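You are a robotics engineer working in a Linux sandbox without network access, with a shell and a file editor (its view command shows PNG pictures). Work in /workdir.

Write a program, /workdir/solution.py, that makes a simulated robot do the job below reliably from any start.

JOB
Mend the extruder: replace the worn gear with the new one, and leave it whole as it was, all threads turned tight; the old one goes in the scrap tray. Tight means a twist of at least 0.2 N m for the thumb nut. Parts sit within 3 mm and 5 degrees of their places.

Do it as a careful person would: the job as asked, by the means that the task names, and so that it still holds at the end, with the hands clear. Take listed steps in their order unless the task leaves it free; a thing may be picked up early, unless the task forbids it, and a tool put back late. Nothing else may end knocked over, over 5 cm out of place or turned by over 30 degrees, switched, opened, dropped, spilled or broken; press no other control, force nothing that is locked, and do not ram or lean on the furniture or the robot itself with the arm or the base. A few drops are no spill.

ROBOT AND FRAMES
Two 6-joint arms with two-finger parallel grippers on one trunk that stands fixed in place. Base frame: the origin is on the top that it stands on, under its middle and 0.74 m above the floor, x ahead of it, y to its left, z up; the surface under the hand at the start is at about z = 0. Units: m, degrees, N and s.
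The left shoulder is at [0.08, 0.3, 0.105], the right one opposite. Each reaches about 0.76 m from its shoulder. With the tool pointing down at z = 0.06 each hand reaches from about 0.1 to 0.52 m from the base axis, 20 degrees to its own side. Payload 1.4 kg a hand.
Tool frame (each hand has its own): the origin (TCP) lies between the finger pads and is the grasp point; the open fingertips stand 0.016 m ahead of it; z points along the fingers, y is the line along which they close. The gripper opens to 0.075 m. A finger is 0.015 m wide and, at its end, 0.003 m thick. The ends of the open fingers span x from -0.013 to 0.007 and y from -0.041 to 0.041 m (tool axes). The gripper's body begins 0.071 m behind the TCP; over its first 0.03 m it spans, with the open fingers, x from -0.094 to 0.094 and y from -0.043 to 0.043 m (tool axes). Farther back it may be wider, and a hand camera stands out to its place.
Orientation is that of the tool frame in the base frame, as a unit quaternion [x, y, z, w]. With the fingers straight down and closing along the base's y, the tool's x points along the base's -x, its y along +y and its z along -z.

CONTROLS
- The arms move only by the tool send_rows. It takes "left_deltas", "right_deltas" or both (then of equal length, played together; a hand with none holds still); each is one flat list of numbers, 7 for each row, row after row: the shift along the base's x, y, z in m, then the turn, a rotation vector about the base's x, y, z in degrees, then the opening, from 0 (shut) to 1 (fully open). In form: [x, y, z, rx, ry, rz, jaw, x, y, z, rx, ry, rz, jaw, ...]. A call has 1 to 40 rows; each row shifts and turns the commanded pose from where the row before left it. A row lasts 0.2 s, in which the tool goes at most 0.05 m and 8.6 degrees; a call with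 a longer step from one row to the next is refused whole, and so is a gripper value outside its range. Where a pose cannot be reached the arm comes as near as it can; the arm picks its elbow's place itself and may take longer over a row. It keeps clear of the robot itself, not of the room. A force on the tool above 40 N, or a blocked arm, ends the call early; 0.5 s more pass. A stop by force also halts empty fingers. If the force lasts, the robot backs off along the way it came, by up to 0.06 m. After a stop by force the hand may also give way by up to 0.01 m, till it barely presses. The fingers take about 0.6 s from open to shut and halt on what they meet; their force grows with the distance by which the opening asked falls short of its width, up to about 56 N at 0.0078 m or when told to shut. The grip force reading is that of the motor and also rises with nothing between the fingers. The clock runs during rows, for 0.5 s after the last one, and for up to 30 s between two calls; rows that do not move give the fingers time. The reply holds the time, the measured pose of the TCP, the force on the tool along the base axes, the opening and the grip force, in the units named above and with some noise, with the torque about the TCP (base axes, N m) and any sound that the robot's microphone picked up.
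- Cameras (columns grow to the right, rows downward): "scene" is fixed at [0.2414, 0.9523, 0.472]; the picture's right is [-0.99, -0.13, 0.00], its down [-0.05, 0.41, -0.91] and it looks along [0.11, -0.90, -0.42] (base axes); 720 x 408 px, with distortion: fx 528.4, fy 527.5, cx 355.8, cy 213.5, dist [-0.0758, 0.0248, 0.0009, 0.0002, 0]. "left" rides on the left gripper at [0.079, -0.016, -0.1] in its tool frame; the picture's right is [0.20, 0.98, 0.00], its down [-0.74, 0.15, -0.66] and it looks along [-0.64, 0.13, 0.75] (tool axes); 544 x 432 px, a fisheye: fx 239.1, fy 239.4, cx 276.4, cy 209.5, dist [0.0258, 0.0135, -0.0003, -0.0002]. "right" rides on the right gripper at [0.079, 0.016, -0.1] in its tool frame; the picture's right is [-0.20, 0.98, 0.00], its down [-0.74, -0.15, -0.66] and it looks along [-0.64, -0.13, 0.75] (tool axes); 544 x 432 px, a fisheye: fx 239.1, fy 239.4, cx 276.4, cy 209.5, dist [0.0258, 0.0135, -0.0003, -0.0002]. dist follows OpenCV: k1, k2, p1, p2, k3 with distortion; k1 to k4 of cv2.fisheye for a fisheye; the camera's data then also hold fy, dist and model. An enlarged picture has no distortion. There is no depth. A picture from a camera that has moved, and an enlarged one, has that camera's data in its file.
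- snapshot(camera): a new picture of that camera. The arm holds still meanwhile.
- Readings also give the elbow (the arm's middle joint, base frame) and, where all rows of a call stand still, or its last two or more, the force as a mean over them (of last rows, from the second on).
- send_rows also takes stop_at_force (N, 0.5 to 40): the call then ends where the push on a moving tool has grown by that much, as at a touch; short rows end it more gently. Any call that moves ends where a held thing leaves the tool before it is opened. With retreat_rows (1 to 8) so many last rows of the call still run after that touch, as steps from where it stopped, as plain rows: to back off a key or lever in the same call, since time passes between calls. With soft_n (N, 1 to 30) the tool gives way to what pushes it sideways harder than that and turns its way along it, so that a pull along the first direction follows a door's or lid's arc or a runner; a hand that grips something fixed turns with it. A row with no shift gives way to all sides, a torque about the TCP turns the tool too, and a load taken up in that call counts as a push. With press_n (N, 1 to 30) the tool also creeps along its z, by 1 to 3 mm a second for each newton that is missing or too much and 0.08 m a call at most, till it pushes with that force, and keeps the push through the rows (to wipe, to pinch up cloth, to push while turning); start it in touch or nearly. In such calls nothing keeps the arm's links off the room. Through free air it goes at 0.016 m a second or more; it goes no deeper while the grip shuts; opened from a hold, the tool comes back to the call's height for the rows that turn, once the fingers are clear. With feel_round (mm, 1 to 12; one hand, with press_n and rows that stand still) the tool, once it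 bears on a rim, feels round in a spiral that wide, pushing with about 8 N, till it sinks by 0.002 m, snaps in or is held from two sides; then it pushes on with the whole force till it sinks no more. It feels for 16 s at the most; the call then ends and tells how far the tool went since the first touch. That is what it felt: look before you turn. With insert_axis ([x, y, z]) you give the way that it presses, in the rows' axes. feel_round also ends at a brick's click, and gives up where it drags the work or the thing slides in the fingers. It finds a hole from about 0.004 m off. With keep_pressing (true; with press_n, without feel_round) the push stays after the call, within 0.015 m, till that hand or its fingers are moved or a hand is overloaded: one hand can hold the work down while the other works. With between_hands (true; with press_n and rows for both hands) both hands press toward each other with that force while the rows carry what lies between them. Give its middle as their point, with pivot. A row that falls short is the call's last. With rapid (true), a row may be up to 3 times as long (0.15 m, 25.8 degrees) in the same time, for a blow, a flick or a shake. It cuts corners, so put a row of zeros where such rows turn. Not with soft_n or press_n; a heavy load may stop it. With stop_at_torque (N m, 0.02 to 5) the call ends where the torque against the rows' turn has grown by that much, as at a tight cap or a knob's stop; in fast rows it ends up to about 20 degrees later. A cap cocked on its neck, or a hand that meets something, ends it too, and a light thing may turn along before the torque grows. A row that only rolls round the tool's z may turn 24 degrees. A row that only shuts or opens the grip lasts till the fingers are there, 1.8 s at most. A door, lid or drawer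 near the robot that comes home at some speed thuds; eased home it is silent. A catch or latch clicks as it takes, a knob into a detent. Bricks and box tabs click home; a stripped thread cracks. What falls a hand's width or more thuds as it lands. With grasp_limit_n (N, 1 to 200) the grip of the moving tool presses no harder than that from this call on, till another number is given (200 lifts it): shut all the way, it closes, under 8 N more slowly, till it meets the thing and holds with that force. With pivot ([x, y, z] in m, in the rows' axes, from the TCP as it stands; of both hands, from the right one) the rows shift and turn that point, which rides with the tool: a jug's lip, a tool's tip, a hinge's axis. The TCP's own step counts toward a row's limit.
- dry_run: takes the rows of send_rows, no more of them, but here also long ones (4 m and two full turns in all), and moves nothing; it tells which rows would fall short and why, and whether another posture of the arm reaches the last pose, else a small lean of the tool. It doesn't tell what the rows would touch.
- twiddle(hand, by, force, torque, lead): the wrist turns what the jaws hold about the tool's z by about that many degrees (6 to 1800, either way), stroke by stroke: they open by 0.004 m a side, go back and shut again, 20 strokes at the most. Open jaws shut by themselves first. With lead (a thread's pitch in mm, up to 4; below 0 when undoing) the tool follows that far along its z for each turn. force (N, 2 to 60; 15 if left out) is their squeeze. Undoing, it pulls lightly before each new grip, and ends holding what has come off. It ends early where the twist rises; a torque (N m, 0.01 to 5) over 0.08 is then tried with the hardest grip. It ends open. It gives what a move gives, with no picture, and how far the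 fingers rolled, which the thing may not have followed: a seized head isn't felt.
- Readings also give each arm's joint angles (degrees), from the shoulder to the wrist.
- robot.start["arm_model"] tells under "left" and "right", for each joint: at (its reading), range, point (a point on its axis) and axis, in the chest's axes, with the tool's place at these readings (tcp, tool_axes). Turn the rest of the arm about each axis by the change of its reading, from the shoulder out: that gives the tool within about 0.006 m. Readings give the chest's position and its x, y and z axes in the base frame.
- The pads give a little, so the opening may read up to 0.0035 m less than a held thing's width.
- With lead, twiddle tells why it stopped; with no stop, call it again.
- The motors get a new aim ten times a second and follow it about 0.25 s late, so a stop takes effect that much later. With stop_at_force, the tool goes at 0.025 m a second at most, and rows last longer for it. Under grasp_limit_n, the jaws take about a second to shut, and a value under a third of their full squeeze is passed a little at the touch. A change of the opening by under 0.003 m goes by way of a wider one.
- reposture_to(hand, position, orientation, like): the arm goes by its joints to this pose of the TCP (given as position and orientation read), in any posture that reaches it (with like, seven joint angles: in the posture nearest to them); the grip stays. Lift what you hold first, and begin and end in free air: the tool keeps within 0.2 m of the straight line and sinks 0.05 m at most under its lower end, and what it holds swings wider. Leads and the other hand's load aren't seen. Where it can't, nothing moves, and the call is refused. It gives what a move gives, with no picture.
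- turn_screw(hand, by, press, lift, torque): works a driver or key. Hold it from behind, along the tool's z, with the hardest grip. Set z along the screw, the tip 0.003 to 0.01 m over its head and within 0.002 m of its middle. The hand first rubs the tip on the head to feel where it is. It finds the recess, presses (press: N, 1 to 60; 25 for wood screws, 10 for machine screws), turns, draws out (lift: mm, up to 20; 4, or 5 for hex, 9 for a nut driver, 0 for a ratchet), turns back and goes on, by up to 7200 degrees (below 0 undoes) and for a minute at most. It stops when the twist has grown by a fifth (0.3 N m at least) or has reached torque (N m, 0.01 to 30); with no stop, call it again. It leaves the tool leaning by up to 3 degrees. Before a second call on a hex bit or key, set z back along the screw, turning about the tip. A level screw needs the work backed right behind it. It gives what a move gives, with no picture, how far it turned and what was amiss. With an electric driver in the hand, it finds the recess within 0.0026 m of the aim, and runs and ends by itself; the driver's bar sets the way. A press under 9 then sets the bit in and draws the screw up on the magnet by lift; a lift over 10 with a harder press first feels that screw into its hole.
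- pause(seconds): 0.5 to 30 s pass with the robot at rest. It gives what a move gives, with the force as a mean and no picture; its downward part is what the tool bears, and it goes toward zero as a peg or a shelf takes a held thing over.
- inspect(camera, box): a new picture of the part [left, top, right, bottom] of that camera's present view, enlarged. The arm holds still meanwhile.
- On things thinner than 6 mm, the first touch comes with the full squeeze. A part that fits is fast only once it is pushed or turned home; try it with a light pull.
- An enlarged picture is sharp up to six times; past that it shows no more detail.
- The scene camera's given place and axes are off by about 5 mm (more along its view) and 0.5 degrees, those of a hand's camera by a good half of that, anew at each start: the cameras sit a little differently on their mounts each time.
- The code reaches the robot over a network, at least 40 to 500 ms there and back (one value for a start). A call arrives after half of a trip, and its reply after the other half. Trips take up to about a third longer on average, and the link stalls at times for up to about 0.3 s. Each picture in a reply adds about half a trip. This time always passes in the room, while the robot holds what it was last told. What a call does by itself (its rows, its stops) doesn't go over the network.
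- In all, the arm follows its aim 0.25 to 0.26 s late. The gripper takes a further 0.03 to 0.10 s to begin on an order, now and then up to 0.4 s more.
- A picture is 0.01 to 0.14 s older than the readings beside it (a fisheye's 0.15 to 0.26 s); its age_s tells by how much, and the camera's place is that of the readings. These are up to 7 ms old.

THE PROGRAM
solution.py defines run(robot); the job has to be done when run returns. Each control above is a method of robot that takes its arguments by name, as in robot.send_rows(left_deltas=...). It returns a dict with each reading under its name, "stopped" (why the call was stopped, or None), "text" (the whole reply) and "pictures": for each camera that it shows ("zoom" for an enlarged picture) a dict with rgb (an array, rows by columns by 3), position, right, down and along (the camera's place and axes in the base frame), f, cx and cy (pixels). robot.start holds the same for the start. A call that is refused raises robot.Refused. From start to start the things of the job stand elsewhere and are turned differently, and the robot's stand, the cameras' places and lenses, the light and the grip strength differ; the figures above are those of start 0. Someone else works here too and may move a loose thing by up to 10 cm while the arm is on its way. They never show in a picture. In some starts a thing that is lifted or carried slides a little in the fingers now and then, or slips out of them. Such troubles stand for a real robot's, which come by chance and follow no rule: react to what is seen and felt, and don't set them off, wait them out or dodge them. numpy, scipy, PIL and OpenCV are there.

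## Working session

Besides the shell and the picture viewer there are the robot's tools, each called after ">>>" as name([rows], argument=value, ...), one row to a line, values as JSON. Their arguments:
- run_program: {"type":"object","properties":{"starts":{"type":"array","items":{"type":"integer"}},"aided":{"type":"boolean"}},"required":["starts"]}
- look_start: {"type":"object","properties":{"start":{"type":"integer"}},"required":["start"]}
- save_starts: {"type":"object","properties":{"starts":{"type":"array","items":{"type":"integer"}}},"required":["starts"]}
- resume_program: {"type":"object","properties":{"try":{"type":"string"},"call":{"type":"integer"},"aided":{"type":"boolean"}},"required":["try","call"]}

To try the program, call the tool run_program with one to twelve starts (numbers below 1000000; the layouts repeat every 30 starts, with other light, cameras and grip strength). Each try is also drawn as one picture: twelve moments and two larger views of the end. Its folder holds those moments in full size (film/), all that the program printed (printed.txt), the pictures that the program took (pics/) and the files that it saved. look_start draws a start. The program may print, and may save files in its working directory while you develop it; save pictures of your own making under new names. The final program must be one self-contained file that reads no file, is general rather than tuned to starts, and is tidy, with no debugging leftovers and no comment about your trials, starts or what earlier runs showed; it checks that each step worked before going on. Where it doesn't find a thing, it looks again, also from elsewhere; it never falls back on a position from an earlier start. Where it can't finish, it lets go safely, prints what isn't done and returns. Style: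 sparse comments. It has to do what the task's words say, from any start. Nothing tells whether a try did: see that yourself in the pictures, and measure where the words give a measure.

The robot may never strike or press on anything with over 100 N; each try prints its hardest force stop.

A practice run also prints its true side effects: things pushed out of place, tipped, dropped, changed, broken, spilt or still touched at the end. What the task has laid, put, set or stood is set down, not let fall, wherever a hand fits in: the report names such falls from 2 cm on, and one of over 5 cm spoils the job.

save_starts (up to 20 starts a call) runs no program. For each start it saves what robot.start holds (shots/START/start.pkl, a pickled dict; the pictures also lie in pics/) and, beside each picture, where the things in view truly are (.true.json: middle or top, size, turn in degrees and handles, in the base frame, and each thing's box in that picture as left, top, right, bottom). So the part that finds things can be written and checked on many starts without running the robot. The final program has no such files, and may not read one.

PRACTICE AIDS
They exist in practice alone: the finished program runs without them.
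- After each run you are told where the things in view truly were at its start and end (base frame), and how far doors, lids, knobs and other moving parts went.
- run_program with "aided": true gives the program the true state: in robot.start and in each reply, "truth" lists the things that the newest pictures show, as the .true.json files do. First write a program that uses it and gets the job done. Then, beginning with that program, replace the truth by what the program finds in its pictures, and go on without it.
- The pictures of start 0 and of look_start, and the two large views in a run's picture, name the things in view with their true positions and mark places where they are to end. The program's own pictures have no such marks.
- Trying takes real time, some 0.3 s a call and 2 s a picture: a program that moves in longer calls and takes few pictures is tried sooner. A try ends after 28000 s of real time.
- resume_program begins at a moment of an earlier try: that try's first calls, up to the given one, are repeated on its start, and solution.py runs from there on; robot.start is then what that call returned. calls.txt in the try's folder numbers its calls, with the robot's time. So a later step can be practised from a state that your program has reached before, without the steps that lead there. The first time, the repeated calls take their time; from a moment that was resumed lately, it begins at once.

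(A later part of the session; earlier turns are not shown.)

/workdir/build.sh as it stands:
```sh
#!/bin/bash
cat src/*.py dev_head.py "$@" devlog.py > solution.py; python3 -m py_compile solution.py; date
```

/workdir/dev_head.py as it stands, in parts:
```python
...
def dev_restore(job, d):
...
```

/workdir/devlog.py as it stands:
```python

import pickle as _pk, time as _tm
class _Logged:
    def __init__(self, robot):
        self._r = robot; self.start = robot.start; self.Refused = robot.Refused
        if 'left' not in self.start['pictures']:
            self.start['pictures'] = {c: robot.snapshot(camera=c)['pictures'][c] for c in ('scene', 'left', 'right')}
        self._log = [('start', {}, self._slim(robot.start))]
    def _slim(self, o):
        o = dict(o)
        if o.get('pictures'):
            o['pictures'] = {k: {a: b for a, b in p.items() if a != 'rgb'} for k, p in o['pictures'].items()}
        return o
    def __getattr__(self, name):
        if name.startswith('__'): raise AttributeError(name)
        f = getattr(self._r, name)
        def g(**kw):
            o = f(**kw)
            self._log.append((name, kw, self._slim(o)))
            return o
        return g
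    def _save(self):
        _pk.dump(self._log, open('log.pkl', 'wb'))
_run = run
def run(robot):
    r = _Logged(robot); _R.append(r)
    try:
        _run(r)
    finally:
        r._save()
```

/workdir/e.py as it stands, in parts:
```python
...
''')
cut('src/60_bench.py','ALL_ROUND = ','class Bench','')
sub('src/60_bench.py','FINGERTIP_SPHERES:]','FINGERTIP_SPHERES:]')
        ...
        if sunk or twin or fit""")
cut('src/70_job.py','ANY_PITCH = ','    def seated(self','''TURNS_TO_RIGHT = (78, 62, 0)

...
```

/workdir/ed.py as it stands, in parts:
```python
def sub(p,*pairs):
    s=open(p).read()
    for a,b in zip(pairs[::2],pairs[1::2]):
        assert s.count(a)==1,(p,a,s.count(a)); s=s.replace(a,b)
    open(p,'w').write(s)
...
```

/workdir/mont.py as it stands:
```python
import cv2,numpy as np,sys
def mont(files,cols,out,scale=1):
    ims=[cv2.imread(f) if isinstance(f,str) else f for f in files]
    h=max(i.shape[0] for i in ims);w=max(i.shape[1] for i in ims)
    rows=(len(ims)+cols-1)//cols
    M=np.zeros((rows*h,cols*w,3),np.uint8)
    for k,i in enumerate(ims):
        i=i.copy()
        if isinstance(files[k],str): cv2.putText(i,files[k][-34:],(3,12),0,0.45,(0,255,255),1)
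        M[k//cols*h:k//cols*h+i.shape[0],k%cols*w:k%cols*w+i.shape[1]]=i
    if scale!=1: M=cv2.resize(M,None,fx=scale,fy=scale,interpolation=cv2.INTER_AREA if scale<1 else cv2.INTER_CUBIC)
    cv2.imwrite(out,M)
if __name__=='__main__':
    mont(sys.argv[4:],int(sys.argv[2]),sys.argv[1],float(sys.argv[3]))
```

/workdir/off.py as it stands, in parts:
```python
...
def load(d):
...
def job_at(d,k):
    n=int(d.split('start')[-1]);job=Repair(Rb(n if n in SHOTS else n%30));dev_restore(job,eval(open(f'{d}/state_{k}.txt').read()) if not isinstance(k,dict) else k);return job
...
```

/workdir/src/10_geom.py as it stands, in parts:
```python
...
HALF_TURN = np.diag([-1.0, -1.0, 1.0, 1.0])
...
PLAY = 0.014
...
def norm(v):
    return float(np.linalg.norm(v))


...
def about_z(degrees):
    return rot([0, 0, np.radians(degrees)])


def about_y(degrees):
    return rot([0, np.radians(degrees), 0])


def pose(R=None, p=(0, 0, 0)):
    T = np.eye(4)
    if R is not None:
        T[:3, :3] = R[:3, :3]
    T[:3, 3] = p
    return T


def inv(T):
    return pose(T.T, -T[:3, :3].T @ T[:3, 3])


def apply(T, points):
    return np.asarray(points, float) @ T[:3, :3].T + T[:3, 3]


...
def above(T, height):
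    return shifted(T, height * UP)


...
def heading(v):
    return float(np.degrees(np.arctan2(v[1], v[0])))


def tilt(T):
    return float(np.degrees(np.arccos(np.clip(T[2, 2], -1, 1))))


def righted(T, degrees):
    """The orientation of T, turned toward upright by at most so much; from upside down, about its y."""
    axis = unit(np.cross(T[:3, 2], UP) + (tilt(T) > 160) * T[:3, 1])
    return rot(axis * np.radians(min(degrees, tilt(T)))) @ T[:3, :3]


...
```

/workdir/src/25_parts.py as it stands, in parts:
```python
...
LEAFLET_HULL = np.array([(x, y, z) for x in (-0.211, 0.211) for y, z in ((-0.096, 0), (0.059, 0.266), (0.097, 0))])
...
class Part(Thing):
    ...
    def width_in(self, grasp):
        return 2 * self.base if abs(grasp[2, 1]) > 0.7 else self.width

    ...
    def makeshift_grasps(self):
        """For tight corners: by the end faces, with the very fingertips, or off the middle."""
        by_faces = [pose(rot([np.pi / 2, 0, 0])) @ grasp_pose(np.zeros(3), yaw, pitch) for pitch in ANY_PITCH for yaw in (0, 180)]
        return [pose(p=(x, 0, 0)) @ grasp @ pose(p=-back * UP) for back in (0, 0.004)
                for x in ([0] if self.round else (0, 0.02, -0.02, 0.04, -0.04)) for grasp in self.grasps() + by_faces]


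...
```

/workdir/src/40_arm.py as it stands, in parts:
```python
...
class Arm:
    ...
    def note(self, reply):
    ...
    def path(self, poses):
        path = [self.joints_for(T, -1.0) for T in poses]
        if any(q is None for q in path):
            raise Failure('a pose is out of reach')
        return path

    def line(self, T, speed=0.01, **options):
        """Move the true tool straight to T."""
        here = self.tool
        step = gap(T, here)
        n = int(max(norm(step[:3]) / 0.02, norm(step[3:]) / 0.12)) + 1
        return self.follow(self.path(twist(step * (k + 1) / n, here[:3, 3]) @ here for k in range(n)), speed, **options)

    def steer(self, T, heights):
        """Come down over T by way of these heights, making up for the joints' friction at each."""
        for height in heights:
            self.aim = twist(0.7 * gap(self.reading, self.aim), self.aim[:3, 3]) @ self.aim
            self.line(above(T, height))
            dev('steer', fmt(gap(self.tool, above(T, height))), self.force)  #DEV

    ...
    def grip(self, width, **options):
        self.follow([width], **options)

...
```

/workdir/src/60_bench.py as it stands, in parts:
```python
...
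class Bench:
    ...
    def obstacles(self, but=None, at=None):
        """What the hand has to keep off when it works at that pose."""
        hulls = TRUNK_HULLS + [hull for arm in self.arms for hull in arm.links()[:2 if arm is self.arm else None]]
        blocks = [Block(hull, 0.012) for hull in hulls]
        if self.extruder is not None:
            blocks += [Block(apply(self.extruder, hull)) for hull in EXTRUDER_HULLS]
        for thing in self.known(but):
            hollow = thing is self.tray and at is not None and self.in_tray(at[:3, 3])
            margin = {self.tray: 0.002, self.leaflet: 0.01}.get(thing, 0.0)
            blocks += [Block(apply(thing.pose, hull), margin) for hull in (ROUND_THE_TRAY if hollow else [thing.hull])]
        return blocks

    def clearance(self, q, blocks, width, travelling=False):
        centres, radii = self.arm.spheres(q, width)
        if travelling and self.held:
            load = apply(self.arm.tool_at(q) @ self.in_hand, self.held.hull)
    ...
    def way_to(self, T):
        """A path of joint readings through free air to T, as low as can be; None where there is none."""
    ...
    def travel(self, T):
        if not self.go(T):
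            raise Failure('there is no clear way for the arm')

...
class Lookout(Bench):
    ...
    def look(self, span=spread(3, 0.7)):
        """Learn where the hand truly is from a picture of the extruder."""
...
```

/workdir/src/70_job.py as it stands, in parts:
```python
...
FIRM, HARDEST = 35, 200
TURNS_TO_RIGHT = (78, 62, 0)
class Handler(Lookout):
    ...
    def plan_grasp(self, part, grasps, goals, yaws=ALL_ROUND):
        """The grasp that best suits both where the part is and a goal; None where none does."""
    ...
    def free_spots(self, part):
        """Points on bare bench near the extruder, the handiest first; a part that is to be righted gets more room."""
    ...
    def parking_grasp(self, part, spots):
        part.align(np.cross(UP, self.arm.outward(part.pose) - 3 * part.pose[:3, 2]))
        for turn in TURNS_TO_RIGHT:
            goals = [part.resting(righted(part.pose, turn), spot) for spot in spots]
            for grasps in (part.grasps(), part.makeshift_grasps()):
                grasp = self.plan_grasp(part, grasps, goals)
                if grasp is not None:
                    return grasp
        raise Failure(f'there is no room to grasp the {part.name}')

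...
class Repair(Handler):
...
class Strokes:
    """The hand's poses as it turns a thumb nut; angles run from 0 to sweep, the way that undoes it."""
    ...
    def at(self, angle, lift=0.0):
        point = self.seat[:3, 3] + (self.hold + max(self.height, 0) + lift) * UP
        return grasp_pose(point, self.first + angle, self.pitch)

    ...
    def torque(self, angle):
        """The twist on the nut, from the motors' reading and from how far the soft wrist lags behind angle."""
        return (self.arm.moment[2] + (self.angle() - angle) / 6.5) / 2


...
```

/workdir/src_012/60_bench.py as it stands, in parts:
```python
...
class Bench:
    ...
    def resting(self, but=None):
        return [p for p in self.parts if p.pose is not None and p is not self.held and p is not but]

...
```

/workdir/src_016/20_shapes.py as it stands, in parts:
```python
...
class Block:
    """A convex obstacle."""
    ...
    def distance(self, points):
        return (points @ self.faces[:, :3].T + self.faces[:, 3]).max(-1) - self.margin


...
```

```bash
cd /workdir && sed -n '/^\[397\] sighting/,/^\[405\]/p' runs/017_start2/dev.txt | cut -c1-150; ls runs/017_start2/pics | sed -n '/^33[5-9]\|^34[01]\|^39[6-9]\|^40[0-4]/p' | tr '\n' ' '; cat src/30_vision.py
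```

```text
[397] sighting second thumb nut [0.622, 0.274, 0.0] 0.18
[398] examine second thumb nut 0.82 107 tone 0.92 tilt 90 [622.7, 274.1, 12.2] 0.25/39/0 0.82/107/90
[398] way 0 27 0.022 of 0.013
[400] examine second thumb nut 0.78 100 tone 0.94 tilt 90 [625.1, 271.8, 19.2] 0.27/42/2 0.59/74/91 0.78/100/90
[400]   truth second thumb nut est-true [  0.1 -14.2   5.2] tilt 90.1 90
[400] strokes 0 17
[400] plan second thumb nut tilt 90>0 False
[400] plan second thumb nut tilt 90>0 False
[401] plan second thumb nut tilt 90>12 lean 47>33 w 0.027 [ 9. -2. 11.] 1.15 1.63
[402] way 0 11 0.019 of 0.018
[404] examine second thumb nut 0.80 125 tone 0.96 tilt 90 [624.8, 274.7, 19.0]
[404] measure [-0.24 2.91 -0.29 0.13 0.04 0.02]
[404]   truth second thumb nut est-true [ -0.2 -11.3   5. ] tilt 90.0 90
[405] steer [-0.83 -1.86 -1.57 -0.04 0.03 0.01] [ 0.4 -0.1 -0.7]
396_zoom.json 396_zoom.png 397_zoom.json 397_zoom.png 398_zoom.json 398_zoom.png 399_scene.json 399_scene.png 400_zoom.json 400_zoom.png 401_zoom.json 401_zoom.png 402_zoom.json 402_zoom.png 404_left.json 404_left.png # ---------------------------------------------------------------- pictures

class Picture:
    def __init__(self, data):
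        self.rgb = np.asarray(data['rgb'], np.float32)
        u, _, vt = np.linalg.svd(np.c_[data['right'], data['down'], data['along']])
        self.pose = pose(u @ vt, data['position'])
        self.focal = np.array([data['f'], data.get('fy', data['f'])])
        self.centre = np.array([data['cx'], data['cy']])
        self.size = np.array(self.rgb.shape[1::-1])
        self.model = data.get('model')
        self.dist = np.asarray(data.get('dist', np.zeros(5)), float)
        self.hidden = np.zeros(self.rgb.shape[:2], np.uint8)
        self.tones, self.edges = tone_maps(self.rgb), {}

    def pixels(self, points):
        P, k = apply(inv(self.pose), points), self.dist
        if self.model == 'fisheye':
            r = np.hypot(P[..., 0], P[..., 1]) + 1e-12
            t = np.arctan2(r, P[..., 2])
            xy = P[..., :2] * (t * np.polyval([*k[::-1], 1], t * t) / r)[..., None]
        else:
            xy = P[..., :2] / np.maximum(P[..., 2:], 1e-3)
            if self.model:
                x, y = xy[..., 0], xy[..., 1]
                q = np.minimum(x * x + y * y, 1.2)
                g = 1 + q * (k[0] + q * (k[1] + q * k[4])) + 2 * k[2] * y + 2 * k[3] * x
                xy = np.stack([x * g + k[3] * q, y * g + k[2] * q], -1)
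        return np.clip(xy * self.focal + self.centre, -2e4, 2e4)

    def rays(self, pixels):
        K = np.array([[self.focal[0], 0, self.centre[0]], [0, self.focal[1], self.centre[1]], [0, 0, 1]])
        undistort = cv2.fisheye.undistortPoints if self.model == 'fisheye' else cv2.undistortPoints
        xy = undistort(np.array(pixels, float).reshape(-1, 1, 2), K, self.dist).reshape(-1, 2)
        return unit(np.c_[xy, np.ones(len(xy))] @ self.pose[:3, :3].T)

    def at_height(self, pixels, z):
        rays, eye = self.rays(pixels), self.pose[:3, 3]
        return eye + rays * (z - eye[2]) / np.minimum(rays[:, 2:], -1e-3)

    def sample(self, image, pixels):
        u, v = np.moveaxis(np.clip(np.rint(pixels), 0, self.size - 1).astype(int), -1, 0)
        return image[v, u]

    def edge_strength(self, pixels, normals, within):
        """From 0 to 1, how clear an edge runs across each normal within so many pixels."""
        if not self.edges:
            smooth = cv2.GaussianBlur(np.sqrt(self.rgb + 8), (0, 0), 1.2)
            gx, gy = (cv2.Sobel(smooth, -1, *order, scale=2.8) for order in ((1, 0), (0, 1)))
            xx, xy, yy = (cv2.GaussianBlur((a * b).sum(2), (0, 0), 1) for a, b in ((gx, gx), (gx, gy), (gy, gy)))
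            slopes = np.sqrt(np.abs([c * c * xx + 2 * c * s * xy + s * s * yy for c, s, _ in circle(24)[:12].tolist()]))
            clear = np.maximum(slopes - 2 * np.roll(slopes, 6, 0), 0)
            self.edges[0] = clear / (clear + 1.5)
        if within not in self.edges:
            disc = cv2.getStructuringElement(cv2.MORPH_ELLIPSE, (2 * within + 1,) * 2)
            self.edges = {0: self.edges[0], within: np.array([cv2.dilate(e, disc) for e in self.edges[0]])}
        u, v = np.moveaxis(np.clip(np.rint(pixels), 0, self.size - 1).astype(int), -1, 0)
        direction = np.rint(np.arctan2(normals[:, 1], normals[:, 0]) * 12 / np.pi).astype(int) % 12
        return self.edges[within][direction, v, u]

    def shows(self, pixels):
        inside = (pixels > 3).all(-1) & (pixels < self.size - 4).all(-1)
        return inside & (self.sample(self.hidden, pixels) == 0)

    def scale(self, point):
        """Pixels to a metre at that point."""
        across = 1e-3 * unit(np.cross(point - self.pose[:3, 3], self.pose[:3, 1]))
        return norm(self.pixels(point + across) - self.pixels(point)) * 1e3

    def silhouette(self, points, margin=0):
        mask, points = np.zeros_like(self.hidden), points[apply(inv(self.pose), points)[:, 2] > 0.01]
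        if len(points):
            hull = cv2.convexHull(np.rint(self.pixels(points)).astype(np.int32))
            cv2.fillConvexPoly(mask, hull, 1)
            cv2.polylines(mask, [hull], True, 1, 2 * int(margin) + 1)
        return mask

    def share(self, tone, points):
        inside = self.silhouette(points) > self.hidden
        return self.tones[tone][inside].sum() / (inside.sum() + 1)

    def patches(self, tone, places, radius):
        """For each place, how much more of the colour there is within that radius than round it."""
        uv = self.pixels(places)
        pixel_radius = radius * self.focal[0] / np.linalg.norm(places - self.pose[:3, 3], axis=1, keepdims=True)
        sums = cv2.integral(np.dstack([self.tones[tone], self.tones['any']]) * (self.hidden == 0)[..., None])

        def within(r):
            (u0, v0), (u1, v1) = (np.clip(np.rint(uv + 0.5 + s * r), 0, self.size).astype(int).T for s in (-1, 1))
            return (sums[v1, u1] - sums[v0, u1] - sums[v1, u0] + sums[v0, u0]).T

        inner, area = within(pixel_radius), 4 * pixel_radius[:, 0] ** 2
        outer = within(2 * pixel_radius) - inner
        return inner[0] / (0.5 * inner[1] + 0.5 * area) - outer[0] / (outer[1] + 1)

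    def box_around(self, points):
        uv = self.pixels(points)
        lo = np.clip(uv.min(0), 0, self.size - 24)
        hi = np.clip(uv.max(0), lo + 24, self.size)
        return [int(v) for v in (*lo, *hi)]


class Camera:
    def __init__(self, robot, name):
        self.robot, self.name, self.lens = robot, name, Picture(robot.start['pictures'][name])

    def picture(self, T, points=None):
        """A picture from the camera standing at T, enlarged round the points if any."""
        self.lens.pose = T
        box = None if points is None else self.lens.box_around(points)
        if box is None or box[2] - box[0] > 0.7 * self.lens.size[0]:
            picture = Picture(self.robot.snapshot(camera=self.name)['pictures'][self.name])
        else:
            picture = Picture(self.robot.inspect(camera=self.name, box=box)['pictures']['zoom'])
        picture.pose = T
        if picture.model == 'fisheye':
            cv2.circle(picture.hidden, (picture.size // 2).tolist(), int(picture.size[0]) // 2 + 88, 1, 200)
        return picture


def tone_maps(rgb):
    """How much each pixel looks like each of the colours of the job, from 0 to 1."""
    r, g, b = cv2.split(cv2.GaussianBlur(rgb, (0, 0), 0.8))
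    top, low = np.maximum(np.maximum(r, g), b), np.minimum(np.minimum(r, g), b)
    warm, hue = (r - b) / (top + 5), (g - b) / (np.abs(r - b) + 1)
    return {
        'blue': ramp((b - r) / (top + 15), 0.2, 0.45) * (g > r) * (b > g),
        'red': ramp(warm, 0.5, 0.65) * ramp(hue, 0.2, 0.12),
        'orange': ramp(warm, 0.68, 0.8) * ramp(g / (r + 1), 0.55, 0.48) * ramp((g - b) / (r + 1), 0.08, 0.16),
        'brass': ramp(warm, 0.62, 0.76) * ramp(hue, 0.3, 0.4),
        'purple': ramp((np.minimum(r, b) - g) / (top + 15), 0.05, 0.15),
        'wood': ramp(warm, 0.12, 0.22) * ramp(warm, 0.76, 0.62),
        'paper': ramp((top - low) / (top + 5), 0.3, 0.2) * ramp(top, 130, 160),
        'dark': ramp(top, 130, 90) * ramp((top - low) / (top + 20), 0.4, 0.25),
        'black': ramp(top, 150, 90),
        'any': np.ones_like(top),
        'crease': np.full_like(top, 0.7),
    }


def visible_outline(picture, shapes, T, others):
    """Points on the outline of a body that the picture should show, with their normals in it."""
    eye = picture.pose[:3, 3]
    drawn = [s for s in shapes if s.tone]
    pieces = [s.outline(apply(inv(T), eye)) for s in drawn]
    owner = np.concatenate([np.full(len(p[0]), i) for i, p in enumerate(pieces)])
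    P, tangents, outward, keep = (np.concatenate(p) for p in zip(*pieces))
    P, tangents, outward, owner = P[keep], tangents[keep], outward[keep], owner[keep]
    uv = picture.pixels(apply(T, P))
    keep = picture.shows(uv)
    for k, (group, U) in enumerate([(shapes, T), *others]):
        origin = apply(inv(U), eye)
        rays = apply(inv(U) @ T, P) - origin
        limit = 1 - 0.001 / np.linalg.norm(rays, axis=1)
        for shape in group:
            enter, leave = shape.span(origin, rays)
            own = owner == (drawn.index(shape) if k == 0 and shape.tone else -1)
            keep &= own | (enter >= leave) | (enter >= limit)
    normals = unit(picture.pixels(apply(T, P + 1e-4 * tangents)) - uv)[:, ::-1] * [1, -1]
    normals *= np.sign(((picture.pixels(apply(T, P + 1e-4 * outward)) - uv) * normals).sum(1))[:, None]
    return P[keep], uv[keep], normals[keep], np.array([s.tone for s in drawn])[owner[keep]]


def nearest_edges(picture, uv, normals, tones, reach):
    """Where each outline point meets an edge with its colour inside, and how sure that is."""
    steps = np.arange(-reach - 3, reach + 3.01, 0.5)
    lines = (uv[:, None] + steps[:, None] * normals[:, None]).astype(np.float32)
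    along = (normals[:, None, ::-1] * [1.5, -1.5]).astype(np.float32)
    profile = sum(cv2.remap(picture.rgb, lines + k * along, None, cv2.INTER_LINEAR, borderMode=cv2.BORDER_REPLICATE)
                  for k in (-1, 0, 1)) / 3
    slope = 45 * np.linalg.norm(gaussian_filter1d(np.sqrt(profile + 8), 1.6, axis=1, order=1), axis=2)
    match = np.zeros(slope.shape)
    for tone in set(tones):
        match[tones == tone] = cv2.remap(picture.tones[tone], lines[tones == tone], None, cv2.INTER_LINEAR)
    inner, outer = match[:, 1:-11], match[:, 11:-1] * ~np.isin(tones, ('any', 'crease'))[:, None]
    before, here, after, steps = slope[:, 5:-7], slope[:, 6:-6], slope[:, 7:-5], steps[6:-6]
    score = here / (here + 8) * (0.2 + 0.8 * inner) * (1 - 0.6 * outer) * ((here >= before) & (here > after))
    i = np.arange(len(uv)), (score * np.exp(-0.5 * (steps / reach) ** 2)).argmax(1)
    fine = 0.25 * (before[i] - after[i]) / np.minimum(before[i] + after[i] - 2 * here[i], -1e-6)
    return uv + (steps[i[1]] + np.clip(fine, -0.5, 0.5))[:, None] * normals, score[i]


class Fit:
    """The pose near `start` at which a body's outline lies on the edges of the picture.

    The guess may be off by sigma, in the body's axes; edges are sought within reach pixels.
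    """

    def __init__(self, picture, shapes, guess, sigma, reach, others=(), start=np.zeros(6)):
        x, prior = start, np.diag((sigma + 1e-5) ** -2.0)
        self.pose, self.information = guess @ twist(x), np.zeros((6, 6))
        self.quality = self.count = self.merit = 0
        for share in (1, 0.7, 0.45, 0.2, 0):
            P, uv, normals, tones = visible_outline(picture, shapes, self.pose, others)
            if len(P) < 10:
                return
            width = max(3, round(share * reach))
            found, score = nearest_edges(picture, uv, normals, tones, width)

            def misses(x):
                return ((picture.pixels(apply(guess @ twist(x), P)) - found) * normals).sum(1)

            for tight in (0.7, 0.45, 0.3, 0.3):
                r = misses(x)
                J = np.stack([(misses(x + e) - r) / 1e-5 for e in 1e-5 * np.eye(6)], 1)
                weight = score / (1 + (r / (tight * width)) ** 2) ** 2 * (3 / width) ** 2
                self.information = J.T @ (J * weight[:, None])
                x = x - np.linalg.solve(self.information + prior, J.T @ (weight * r) + prior @ x)
            self.pose = guess @ twist(x)
        good = (np.abs(misses(x)) < 1.4) & (score > 0.1) & (picture.edge_strength(found, normals, 1) > 0.15)
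        self.quality, self.count = float(good.mean()), int(good.sum())
        self.merit = (good * np.sqrt(score)).mean() * self.count ** 0.3
        self.debug = [(picture, P, normals, found, score, width)], good  #DEV


def match(picture, shapes, guesses, span, others=(), tries=3):
    """The best fit among all poses within span of any of the guesses."""
    starts = []
    for guess in guesses:
        P, uv, normals, tones = visible_outline(picture, shapes, guess, others)
        if len(P) < 10:
            continue
        P, uv, normals, tones = (a[::1 + len(P) // 160] for a in (P, uv, normals, tones))
        J = np.stack([((picture.pixels(apply(guess @ twist(e), P)) - uv) * normals).sum(1) for e in np.diag(span) / 100], 1)
        _, extent, axes = np.linalg.svd(100 * J / np.sqrt(len(P)), full_matrices=False)
        step = next(s for s in itertools.count(2) if np.prod(2 * np.round(extent / s) + 1) < 8000 / len(guesses) ** 0.5)
        cells = np.array(list(itertools.product(*(range(-n, n + 1) for n in np.round(extent / step).astype(int)))))
        moves = cells * step / (extent + 1e-9) @ axes * span
        moved = P @ Rotation.from_rotvec(moves[:, 3:]).as_matrix().transpose(0, 2, 1) + moves[:, None, :3]
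        uv = picture.pixels(apply(guess, moved))
        votes = picture.edge_strength(uv, normals, step)
        for tone in set(tones) - {'any', 'crease'}:
            i = tones == tone
            inner, outer = (picture.sample(picture.tones[tone], uv[:, i] + s * (step + 1) * normals[i]) for s in (-1, 1))
            votes[:, i] *= (0.3 + 1.2 * inner) * (1 - 0.4 * outer)
        score = np.where(picture.shows(uv), votes, 0.2).mean(1)
        for _ in range(tries):
            k = score.argmax()
            if score[k] > 0:
                starts.append((score[k], guess, moves[k], 2 * step))
            score[np.abs(cells - cells[k]).max(1) <= 1] = 0
    starts.sort(key=lambda start: -start[0])
    fits = [Fit(picture, shapes, guess, span, reach, others, x) for _, guess, x, reach in starts[:tries + len(guesses) // 2]]
    return max(fits + [Fit(picture, shapes, guesses[0], span, 6, others)], key=lambda fit: fit.merit)
```

```bash
cd /workdir && cat > t22.py <<'E'
exec(open('off.py').read())
job=job_at('runs/017_start15',4);part=job.new
L=job.leaflet.pose
print(apply(inv(L),[.4822,.0475,.012]),tilt(L),L[:3,3],heading(L[:,0]))
log,pics=load('runs/017_start15')
print([t for t in log[-1][2]['truth'] if t['name'] in('new gear','leaflet')])
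for d in sorted(glob.glob('runs/01[57]_*')):
    if not os.path.exists(d+'/state_1.txt'): continue
    job=job_at(d,1);log=pickle.load(open(d+'/log.pkl','rb'));tr={t['name']:t for t in log[0][2]['truth'] if 'centre' in t}
    L=job.leaflet.pose
    if L is None: print(d,None);continue
    E=pose(about_z(tr['extruder cover']['yaw']),tr['extruder cover']['centre'][:2]+[0])
    if E[:3,0]@job.extruder[:3,0]<0: E=E@HALF_TURN
    Lt=pose(about_z(tr['leaflet']['yaw']),tr['leaflet']['centre'][:2]+[0])
    M=inv(Lt)@E@inv(job.extruder)@L
    P=np.array([(-.211,-.0945,0),(.211,-.0945,0),(0,-.0945+.15*.577,.15)])
    print(d,((apply(M,P)-P)@[0,.866,-.5]*1000).round(1))
E
python3 t22.py
```

```text
[-0.02 -0.1   0.01] 0.15397626716421975 [ 0.54 -0.04  0.01] -137.77629514792955
[{'name': 'new gear', 'centre': [0.479, 0.05, 0.012], 'size': [0.025, 0.024, 0.021], 'yaw': -150.0, 'tilt': 90, 'foot_top_z': [-0.005, 0.029]}, {'name': 'leaflet', 'centre': [0.537, -0.044, 0.133], 'size': [0.42, 0.193, 0.265], 'yaw': -138.0, 'tilt': 0, 'foot_top_z': [0.0, 0.265]}]
runs/015_start0 [-4.1 -6.6 -8. ]
runs/015_start1 [-8.7 -3.3 -6.8]
runs/015_start12 [-5.1 -6.  -7.8]
runs/015_start17 [4.  0.  2.2]
runs/015_start19 [ 2.9 -1.6  1.6]
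runs/015_start21 [-4.7 -4.1 -5.1]
runs/015_start24 [2.7 0.  0.6]
runs/015_start25 [ 0.7 -2.2 -1.1]
runs/015_start27 [-3.4 -2.6 -5.3]
runs/015_start28 [-0.9 -0.1  0.6]
runs/015_start9 [1.8 2.  2.2]
runs/017_start10 [-5.2 -3.3 -4.9]
runs/017_start11 [-0.8  3.8  3. ]
runs/017_start13 [-0.1  2.3  0.1]
runs/017_start14 [-8.1 -5.1 -8.4]
runs/017_start15 [-6.7 -4.4 -6. ]
runs/017_start16 [-0.3 -2.4 -2. ]
runs/017_start2 [-1.9 -2.3 -2.8]
runs/017_start23 [-8.3 -8.1 -9. ]
runs/017_start3 [-2.9 -1.4 -2.4]
runs/017_start6 [-6.8  7.8 -0.1]
runs/017_start7 [7.3 7.7 8.8]
runs/017_start8 [-1.5 -1.4 -1.1]
```

```bash
cd /workdir && cat > /tmp/p.py <<'E'
exec(open('ed.py').read())
sub('src/60_bench.py','''else [thing.hull])]
        return blocks
''','''else [thing.hull])]
        # A margin for doubt is not needed where the part itself lies.
        for block in blocks if at is not None else ():
            block.margin += np.clip(block.distance(apply(at, but.hull)).min(), -2 * block.margin, 0)
        return blocks
''','''"""What the hand has to keep off when it works at that pose."""''','''"""What the hand has to keep off when it handles one part at that pose."""''')
sub('src/70_job.py','''        for turn in TURNS_TO_RIGHT:
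            goals = [part.resting(righted(part.pose, turn), spot) for spot in spots]
            for grasps in (part.grasps(), part.makeshift_grasps()):
                grasp = self.plan_grasp(part, grasps, goals)
                if grasp is not None:
                    return grasp
''','''        for grasps, turn in itertools.product((part.grasps(), part.makeshift_grasps()), TURNS_TO_RIGHT):
            grasp = self.plan_grasp(part, grasps, [part.resting(righted(part.pose, turn), spot) for spot in spots])
            if grasp is not None:
                return grasp
''')
E
python3 /tmp/p.py; cat > t22.py <<'E'
exec(open('off.py').read())
_dev=dev;dev=lambda *a: a[-1] and a[0]=='plan' and _dev(*a)
rng=np.random.default_rng(0)
for d in sorted(glob.glob('runs/017_*')):
  for k in (4,6):
    if not os.path.exists(d+f'/state_{k}.txt'): continue
    job=job_at(d,k);part=job.new if k==4 else job.nuts[0];L=job.leaflet.pose
    x=np.clip(apply(inv(L),job.extruder[:3,3])[0]+rng.uniform(-.1,.1),-.2,.2)
    for y in np.arange(-.08,-.14,-.001):
        part.pose=part.resting(about_z(heading(L[:,0])+(rng.uniform(-30,30) if y==-.08 else 0))@about_y(90) if y==-.08 else part.pose[:3,:3],apply(L,(x,y,0))*[1,1,0])
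        if Block(apply(L,LEAFLET_HULL)).distance(apply(part.pose,part.hull)).min()>-.002: break
    print(d,part.name,round(norm(part.pose[:3,3]-job.arm.foot),2),end=' ');t=time.time()
    try:
        g=job.parking_grasp(part,job.free_spots(part));job.arm.width=part.width_in(g)+PLAY
        print('   way',job.way_to(above(part.pose@g,.04)) is not None,round(time.time()-t))
    except Failure as e: print(e)
E
python3 t22.py
```

```text
runs/017_start10 new gear 0.52 there is no room to grasp the new gear
runs/017_start10 first thumb nut 0.47 plan first thumb nut tilt 90>12 lean 33>48 w 0.027 [14.  4.  9.] 0.5 1.76
   way True 6
runs/017_start11 new gear 0.5 plan new gear tilt 90>90 lean 30>30 w 0.021 [15.  8. -0.] 1.67 2.09
   way True 14
runs/017_start11 first thumb nut 0.5 plan first thumb nut tilt 90>90 lean 30>30 w 0.016 [15.  8. -0.] 1.9 2.07
   way True 15
runs/017_start13 new gear 0.5 plan new gear tilt 90>90 lean 30>30 w 0.021 [15.  8. -0.] 1.63 2.06
   way True 12
runs/017_start13 first thumb nut 0.51 plan first thumb nut tilt 90>28 lean 33>33 w 0.027 [14.  4.  9.] 0.51 2.06
   way True 12
runs/017_start14 new gear 0.48 plan new gear tilt 90>28 lean 33>33 w 0.025 [14.  4. 10.] 0.47 1.81
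   way True 10
runs/017_start14 first thumb nut 0.49 plan first thumb nut tilt 90>90 lean 30>30 w 0.016 [11.  6. -0.] 1.43 2.08
   way True 12
runs/017_start15 new gear 0.47 plan new gear tilt 90>90 lean 30>30 w 0.021 [15.  8. -0.] 1.81 2.09
   way True 13
runs/017_start16 new gear 0.54 plan new gear tilt 90>90 lean 30>30 w 0.021 [15.  8. -0.] 1.92 2.08
   way True 15
runs/017_start16 first thumb nut 0.53 plan first thumb nut tilt 90>90 lean 30>30 w 0.016 [15.  8. -0.] 1.77 2.09
   way True 15
runs/017_start2 new gear 0.5 plan new gear tilt 90>90 lean 30>30 w 0.021 [15.  8. -0.] 1.39 2.09
   way True 14
runs/017_start2 first thumb nut 0.5 there is no room to grasp the first thumb nut
runs/017_start23 new gear 0.46 there is no room to grasp the new gear
runs/017_start23 first thumb nut 0.46 there is no room to grasp the first thumb nut
runs/017_start3 new gear 0.52 plan new gear tilt 90>90 lean 30>30 w 0.021 [15.  8. -0.] 1.9 2.09
   way True 14
runs/017_start3 first thumb nut 0.54 plan first thumb nut tilt 90>90 lean 30>30 w 0.016 [15.  8. -0.] 1.9 2.09
   way True 13
runs/017_start6 new gear 0.56 plan new gear tilt 90>90 lean 45>45 w 0.021 [12. 12. -0.] 1.77 2.07
   way True 14
runs/017_start6 first thumb nut 0.56 plan first thumb nut tilt 90>90 lean 45>45 w 0.016 [12. 12. -0.] 1.68 2.07
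   way True 14
runs/017_start7 new gear 0.51 plan new gear tilt 90>90 lean 30>30 w 0.021 [15.  8. -0.] 1.88 2.08
   way True 11
runs/017_start7 first thumb nut 0.52 plan first thumb nut tilt 90>90 lean 30>30 w 0.016 [15.  8. -0.] 1.93 2.08
   way True 11
runs/017_start8 new gear 0.44 plan new gear tilt 90>90 lean 30>30 w 0.021 [15.  8. -0.] 1.86 2.07
   way True 8
runs/017_start8 first thumb nut 0.43 plan first thumb nut tilt 90>90 lean 30>30 w 0.016 [15.  8. -0.] 1.76 2.08
   way True 8
```

```bash
cd /workdir && cat > ex9.py <<E
_S = $(cat runs/017_start23/state_7.txt)
def run(robot):
    job = Repair(robot); dev_restore(job, _S); arm = job.arm
    arm.note(robot.start); arm.aim = arm.reading
    for nut in job.nuts:
        nut.pose, nut.mounted = job.extruder @ nut.seat, True
    for nut in job.nuts:
        s = Strokes(job, nut); mid = s.sweep / 2
        arm.grip(nut.width + PLAY); job.travel(s.at(mid - 30, 0.03)); job.look()
        arm.steer(s.at(mid - 30), (0.015, 0))
        idle = []
        for a in np.arange(mid - 24, mid, 4):
            arm.line(s.at(a)); idle.append(s.torque(a))
        arm.grip(0, grasp_limit_n=HARDEST)
        out = []
        for a in np.arange(mid, mid + 50, 2.5):
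            arm.line(s.at(a)); out.append(s.torque(a) - np.median(idle))
        print(nut.name, 'idle', np.round(idle, 2), 'undo', np.round(out, 2))
        arm.grip(nut.width + PLAY); arm.line(s.at(a, 0.03))
E
./build.sh ex9.py; tail -3 runs/017_start23/calls.txt | cut -c1-200
```

```text
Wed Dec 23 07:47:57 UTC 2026
351 801.0 s inspect
352 803.7 s send_rows
353 807.8 s send_rows
```

>>> resume_program(try="017_start23", call=353, aided=true)

```text
start 23: the program ran to its end; ended at 886 s after 71 calls; force stops 0; side effects: none; picture: runs/018_start23/film.png
truly, at the start (base frame, m): new gear middle [0.194, 0.09, 0.011], turned -88.0 degrees; extruder cover middle [0.354, 0.141, 0.066], turned -135.0 degrees; thumb nut middle [0.382, 0.17, 0.079], turned -135.0 degrees; thumb nut middle [0.325, 0.113, 0.079], turned -135.0 degrees; worn gear middle [0.362, 0.15, 0.049], turned -135.0 degrees; scrap tray top [0.442, 0.227, 0.004], turned -44.0 degrees; scrap tray middle [0.442, 0.227, 0.015], turned -44.0 degrees; filament reel middle [0.29, -0.431, 0.033], turned -135.0 degrees; leaflet middle [0.525, -0.024, 0.133], turned -119.0 degrees
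truly, at the end (base frame, m): idler bearing middle [0.344, 0.132, 0.049], turned -135.0 degrees; new gear middle [0.362, 0.15, 0.049], turned -164.0 degrees; extruder cover middle [0.354, 0.141, 0.066], turned -135.0 degrees; thumb nut middle [0.382, 0.17, 0.079], turned 91.0 degrees; thumb nut middle [0.325, 0.113, 0.079], turned 87.0 degrees; worn gear middle [0.444, 0.227, 0.015], turned -45.0 degrees; scrap tray top [0.442, 0.227, 0.004], turned -44.0 degrees; scrap tray middle [0.442, 0.227, 0.015], turned -44.0 degrees; filament reel middle [0.29, -0.431, 0.033], turned -135.0 degrees; leaflet middle [0.525, -0.024, 0.133], turned -119.0 degrees
first thumb nut idle [-0.04 -0.06 -0.05 -0.04 -0.07 -0.06] undo [-0.41 -0.41 -0.41 -0.39 -0.35 -0.32 -0.33 -0.27 -0.26 -0.26 -0.22 -0.22
 -0.19 -0.19 -0.09 -0.12 -0.05 -0.12 -0.07 -0.06]
second thumb nut idle [-0.01 -0.01 -0.03  0.   -0.01 -0.03] undo [-0.39 -0.39 -0.43 -0.32 -0.24 -0.3  -0.31 -0.28 -0.24 -0.19 -0.19 -0.14
 -0.13 -0.13 -0.08 -0.12 -0.07 -0.11 -0.09 -0.07]
```

```bash
cd /workdir && cat src/20_shapes.py; cat > final.sh <<'E'
#!/bin/bash
python3 - <<'P'
import glob,re
s='\n\n\n'.join(''.join(l for l in open(f) if not l.rstrip().endswith('#DEV')).strip() for f in sorted(glob.glob('src/*.py')))+'\n'
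open('solution.py','w').write(s)
assert not re.search(r'\bdev|fmt\(|truth|debug',s)
import ast,collections
t=ast.parse(s);words=collections.Counter(re.findall(r'\w+',s))
for n in ast.walk(t):
    name=getattr(n,'name',None) or (n.id if isinstance(n,ast.Name) and isinstance(n.ctx,ast.Store) else n.attr if isinstance(n,ast.Attribute) and isinstance(n.ctx,ast.Store) else None)
    if name and words[name.split('.')[0]]<2: print('unused',name)
for i,l in enumerate(s.split('\n')):
    if len(l)>120: print(i+1,len(l),l)
print(s.count('\n'),'lines')
P
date
E
chmod +x final.sh; ./final.sh; python3 -m pyflakes solution.py
```

```text
# ---------------------------------------------------------------- shapes (given in mm)
# outline(eye) gives points, tangents, outward normals and whether they lie on the silhouette;
# span(eye, rays) gives where each ray enters and leaves the shape.

class Box:
    def __init__(self, lo, hi, fillet, tone):
        self.lo, self.hi = np.array(lo) * 1e-3, np.array(hi) * 1e-3
        self.fillet, self.tone = fillet * 1e-3, tone
        lo, hi, axes, rows = self.lo + self.fillet, self.hi - self.fillet, np.eye(3), []
        for k, a, b in itertools.product(range(3), (-1, 1), (-1, 1)):
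            u, v = a * axes[(k + 1) % 3], b * axes[(k + 2) % 3]
            n = max(2, round((hi[k] - lo[k]) / 0.0025))
            for s in (2 * np.arange(n) + 1) / n - 1:
                rows.append([(lo + hi) / 2 + (u + v + s * axes[k]) * (hi - lo) / 2, axes[k], u, v])
        self.edges = np.array(rows).transpose(1, 0, 2)

    def outline(self, eye):
        return rounded_edges(*self.edges, self.fillet, eye, sharp=self.fillet == 0)

    def span(self, eye, rays):
        inset = 0.3 * self.fillet
        a, b = (self.lo + inset - eye) / (rays + 1e-12), (self.hi - inset - eye) / (rays + 1e-12)
        return np.minimum(a, b).max(1), np.maximum(a, b).min(1)


class Cylinder:
    def __init__(self, x, radius, z0, z1, chamfer, tone, ribs=0.0):
        self.centre, self.radius = np.array([x * 1e-3, 0, 0]), (radius + ribs) * 1e-3
        self.z, self.chamfer, self.tone = np.array([z0, z1]) * 1e-3, chamfer * 1e-3, tone
        rows = [[self.centre + 1e-3 * point, np.cross(UP, r), face, unit(r + s * UP)]
                for s, z in ((-1, z0), (1, z1)) for r in circle(64 if radius > 8 else 16)
                for point, face in ((radius * r + (z - s * chamfer) * UP, r), ((radius - chamfer) * r + z * UP, s * UP))]
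        self.edges = np.array(rows).transpose(1, 0, 2)

    def outline(self, eye):
        pieces = [rounded_edges(*self.edges, 0, eye)]
        d = (eye - self.centre)[:2]
        n = max(2, round((self.z[1] - self.z[0]) / 0.002))
        z = np.linspace(self.z[0] + self.chamfer, self.z[1] - self.chamfer, n + 2)[1:-1, None]
        from_side = norm(d) > self.radius + 0.15 * abs(eye[2] - self.z[1])
        for s in (-1, 1):
            a = np.arctan2(d[1], d[0]) + s * np.arccos(self.radius / max(norm(d), self.radius))
            out = np.tile([np.cos(a), np.sin(a), 0], (n, 1))
            pieces.append((self.centre + self.radius * out + z * UP, np.tile(UP, (n, 1)), out, np.full(n, from_side)))
        return [np.concatenate(p) for p in zip(*pieces)]

    def span(self, eye, rays):
        inset, c = 0.5 * self.chamfer, (eye - self.centre)[:2]
        a, b = (rays[:, :2] ** 2).sum(1) + 1e-15, rays[:, :2] @ c
        root = np.sqrt(np.maximum(b * b - a * (c @ c - (self.radius - inset) ** 2), 0))
        ends = (self.z + [inset, -inset] - eye[2]) / (rays[:, 2:] + 1e-12)
        return np.maximum((-b - root) / a, ends.min(1)), np.minimum((root - b) / a, ends.max(1))


class Curve:
    """An edge that hides nothing and shows where all of the given faces do."""

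    def __init__(self, points, tangents, outward, faces, tone):
        self.points, self.faces, self.tone = np.array(points) * 1e-3, faces, tone
        self.tangents = np.broadcast_to(unit(tangents), self.points.shape)
        self.outward = np.broadcast_to(unit(outward), self.points.shape)

    def outline(self, eye):
        seen = [(unit(eye - self.points) * unit(face)).sum(1) > 0.15 for face in self.faces]
        return self.points, self.tangents, self.outward, np.all(seen, 0)

    def span(self, eye, rays):
        return np.ones(len(rays)), np.zeros(len(rays))


class Rim(Curve):
    """A rounded edge between a wall and an end face."""

    def __init__(self, points, wall, end, fillet, tone):
        super().__init__(points, np.cross(UP, wall), wall, [end], tone)
        self.fillet = fillet * 1e-3

    def outline(self, eye):
        return rounded_edges(self.points, self.tangents, self.outward, *self.faces, self.fillet, eye)


class Placed:
    """A shape that stands at T within a larger body."""

    def __init__(self, shape, T):
        self.shape, self.pose, self.tone = shape, T, shape.tone

    def outline(self, eye):
        points, tangents, outward, keep = self.shape.outline(apply(inv(self.pose), eye))
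        R = self.pose[:3, :3]
        return apply(self.pose, points), tangents @ R.T, outward @ R.T, keep

    def span(self, eye, rays):
        return self.shape.span(apply(inv(self.pose), eye), rays @ self.pose[:3, :3])


class Block:
    """A convex obstacle."""

    def __init__(self, points, margin=0.0):
        self.faces, self.margin = ConvexHull(points).equations, margin

    def distance(self, points):
        return (points @ self.faces[:, :3].T + self.faces[:, 3]).max(-1) - self.margin


def prism(x, radius, z0, z1):
    return np.vstack([[x, 0, z] + radius * circle(12) for z in (z0, z1)])


def capsule(ends, radius):
    ball = radius * unit([c for c in itertools.product((-1, 0, 1), repeat=3) if any(c)])
    return np.vstack([end + ball for end in ends])


def circle(n):
    a = np.arange(n) * 2 * np.pi / n
    return np.c_[np.cos(a), np.sin(a), np.zeros(n)]


def first_hit(bodies, eye, points):
    """The share of the way from the eye to each point that is free of the bodies, given as (shapes, pose)."""
    free = np.ones(len(points))
    for shapes, T in bodies:
        origin = apply(inv(T), eye)
        rays = apply(inv(T), points) - origin
        for shape in shapes:
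            enter, leave = shape.span(origin, rays)
            free = np.where((enter < leave) & (leave > 0), np.minimum(free, enter), free)
    return free


def rounded_edges(points, tangents, u, v, fillet, eye, sharp=False):
    """The outline along edges between faces u and v; sharp ones also show inside the silhouette."""
    out = unit(np.cross(tangents, points - eye))
    out *= np.sign((out * (u + v)).sum(1))[:, None]
    first, second = (((eye - points) * face).sum(1) > 0 for face in (u, v))
    return points + fillet * out, tangents, out, first | second if sharp else first ^ second


def hole(x, radius, z, side, tone):
    r = circle(20)
    return Curve([x, 0, z] + radius * r, np.cross(UP, r), -r, [side * UP], tone)


def creases(radius, bore, z, funnel, chamfer=0.8):
    """The rings on the end of a chamfered cylinder with a countersunk bore."""
    up, rim, hub = np.sign(z) * UP, circle(48), circle(20)
    rings = ((rim, radius, chamfer, [rim, rim + up]), (rim, radius - chamfer, 0, [up, 2 * rim + up]),
             (hub, bore + funnel, 0, [up]), (hub, bore, funnel, [up, up - 2 * hub]))
    return [Curve(z * UP + size * r - depth * up, np.cross(UP, r), r, faces, 'crease') for r, size, depth, faces in rings]


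def tub(x, y, height, corner, wall, foot, tone):
    ring = np.hypot(x, y) * circle(160)
    centres = np.clip(ring, (corner - x, corner - y, 0), (x - corner, y - corner, 0))
    out = unit(ring - centres)
    top = centres + (corner - wall / 2) * out + (height - wall / 2) * UP
    rims = [Rim(centres + (corner - foot) * out + foot * UP, out, -UP, foot, tone),
            Rim(top, out, UP, wall / 2, tone), Rim(top, -out, UP, wall / 2, 'crease')]
    return rims + [Placed(Box((a - 2, 4 - b, 2), (a - 1, b - 4, height - 1), 0, None), pose(about_z(yaw + half)))
                   for a, b, yaw in ((x, y, 0), (y, x, 90)) for half in (0, 180)]


def fingers(width):
    lines = []
    for s in (-1, 1):
        for a, b, out, n in (((7.2, 2.6, 14), (7.2, 7.56, -13.1), (0, s, 0), 24),
                             ((7.2, 7.56, -13.1), (7.6, 10.8, -22), (0, s, 0), 8),
                             ((5.5, 0.5, 16), (5.5, 1.7, 16), (1, 0, 1), 8)):
            points = (np.linspace(a, b, n) + [0, width * 500, 0]) * [1, s, 1]
            lines.append(Curve(points, points[-1] - points[0], out, [(1, 0, 0)], 'black'))
    return lines


def finger_hulls(width):
    """Each finger as two convex pieces, in the tool frame."""
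    tip = [(7, 0, 16), (7, 2.5, 16), (-8, 0, 16), (-8, 2.5, 16)]
    middle = [(7, 0, -13), (7, 7.6, -13), (-42, 0, -13), (-42, 7.6, -13)]
    root = [(11, 0, -60), (11, 28, -60), (-94, 0, -52), (-94, 20, -52)]
    return [(np.array(piece) * 1e-3 + [0, width / 2, 0]) * [1, s, 1]
            for s in (-1, 1) for piece in (tip + middle, middle + root)]


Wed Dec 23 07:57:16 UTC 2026Traceback (most recent call last):
  File "<stdin>", line 4, in <module>
AssertionError
python3.13: No module named pyflakes
```

```bash
cd /workdir && grep -nE '\bdev|fmt\(|truth|debug' solution.py; sed -i 's/\\bdev|/\\bdev[_(]|/' final.sh; ./final.sh
```

```text
114:    """Standard deviations of a pose, in m and rad."""
unused numpy
unused at_height
153 121                 for point, face in ((radius * r + (z - s * chamfer) * UP, r), ((radius - chamfer) * r + z * UP, s * UP))]
272 122     return [Curve(z * UP + size * r - depth * up, np.cross(UP, r), r, faces, 'crease') for r, size, depth, faces in rings]
341 128 EXTRUDER_VIEW = np.vstack([corners((-0.058, -0.043, 0), (0.058, 0.043, 0)), corners((-0.06, -0.03, 0.06), (0.06, 0.03, 0.085))])
346 121 TRUNK_HULLS = [prism(0, 0.05, 0, 0.1), capsule([(0, 0, 0.08), (-0.16, 0, 0.55)], 0.022), prism(-0.16, 0.022, 0.53, 0.68)]
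414 130         by_faces = [pose(rot([np.pi / 2, 0, 0])) @ grasp_pose(np.zeros(3), yaw, pitch) for pitch in ANY_PITCH for yaw in (0, 180)]
656 124         J = np.stack([((picture.pixels(apply(guess @ twist(e), P)) - uv) * normals).sum(1) for e in np.diag(span) / 100], 1)
666 121             inner, outer = (picture.sample(picture.tones[tone], uv[:, i] + s * (step + 1) * normals[i]) for s in (-1, 1))
675 125     fits = [Fit(picture, shapes, guess, span, reach, others, x) for _, guess, x, reach in starts[:tries + len(guesses) // 2]]
864 121         limbs = [self.foot, joints[1]], joints[1:3], [bend, *joints[2:4]], [*joints[3:], apply(tool, (-0.045, 0, -0.11))]
1061 121         picture = eye(np.vstack([thing.surroundings(T, span[0] + 0.004) for guesses, span in searches for T in guesses]))
1065 126             fits.append(match(picture, thing.shapes, [max(fits, key=lambda fit: fit.merit).pose], thing.span(3, 10), scenery))
1107 131         fit = self.recognise(self.arm.picture, thing, place + max(0, heights.min()) * UP, fallen, ([thing.pose], thing.span(8, 5)))
1131 121             fit = match(picture, self.assembly(), [self.extruder], wider * span, self.scenery(extruder=False), wider + 1)
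1183 121             any(self.spot(eye, self.leaflet, wanted=0.8) for eye in itertools.islice(self.eyes(self.extruder[:3, 3]), 8))
1284 121         blocks, picture, centre, radius = self.obstacles(part), self.overview(), self.extruder[:3, 3], norm(part.hull[0])
1325 122         stances = [righted(self.arm.tool @ self.in_hand, turn) for turn in TURNS_TO_RIGHT] + [DOWN @ self.in_hand[:3, :3]]
1622 lines
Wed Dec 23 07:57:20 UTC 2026
```

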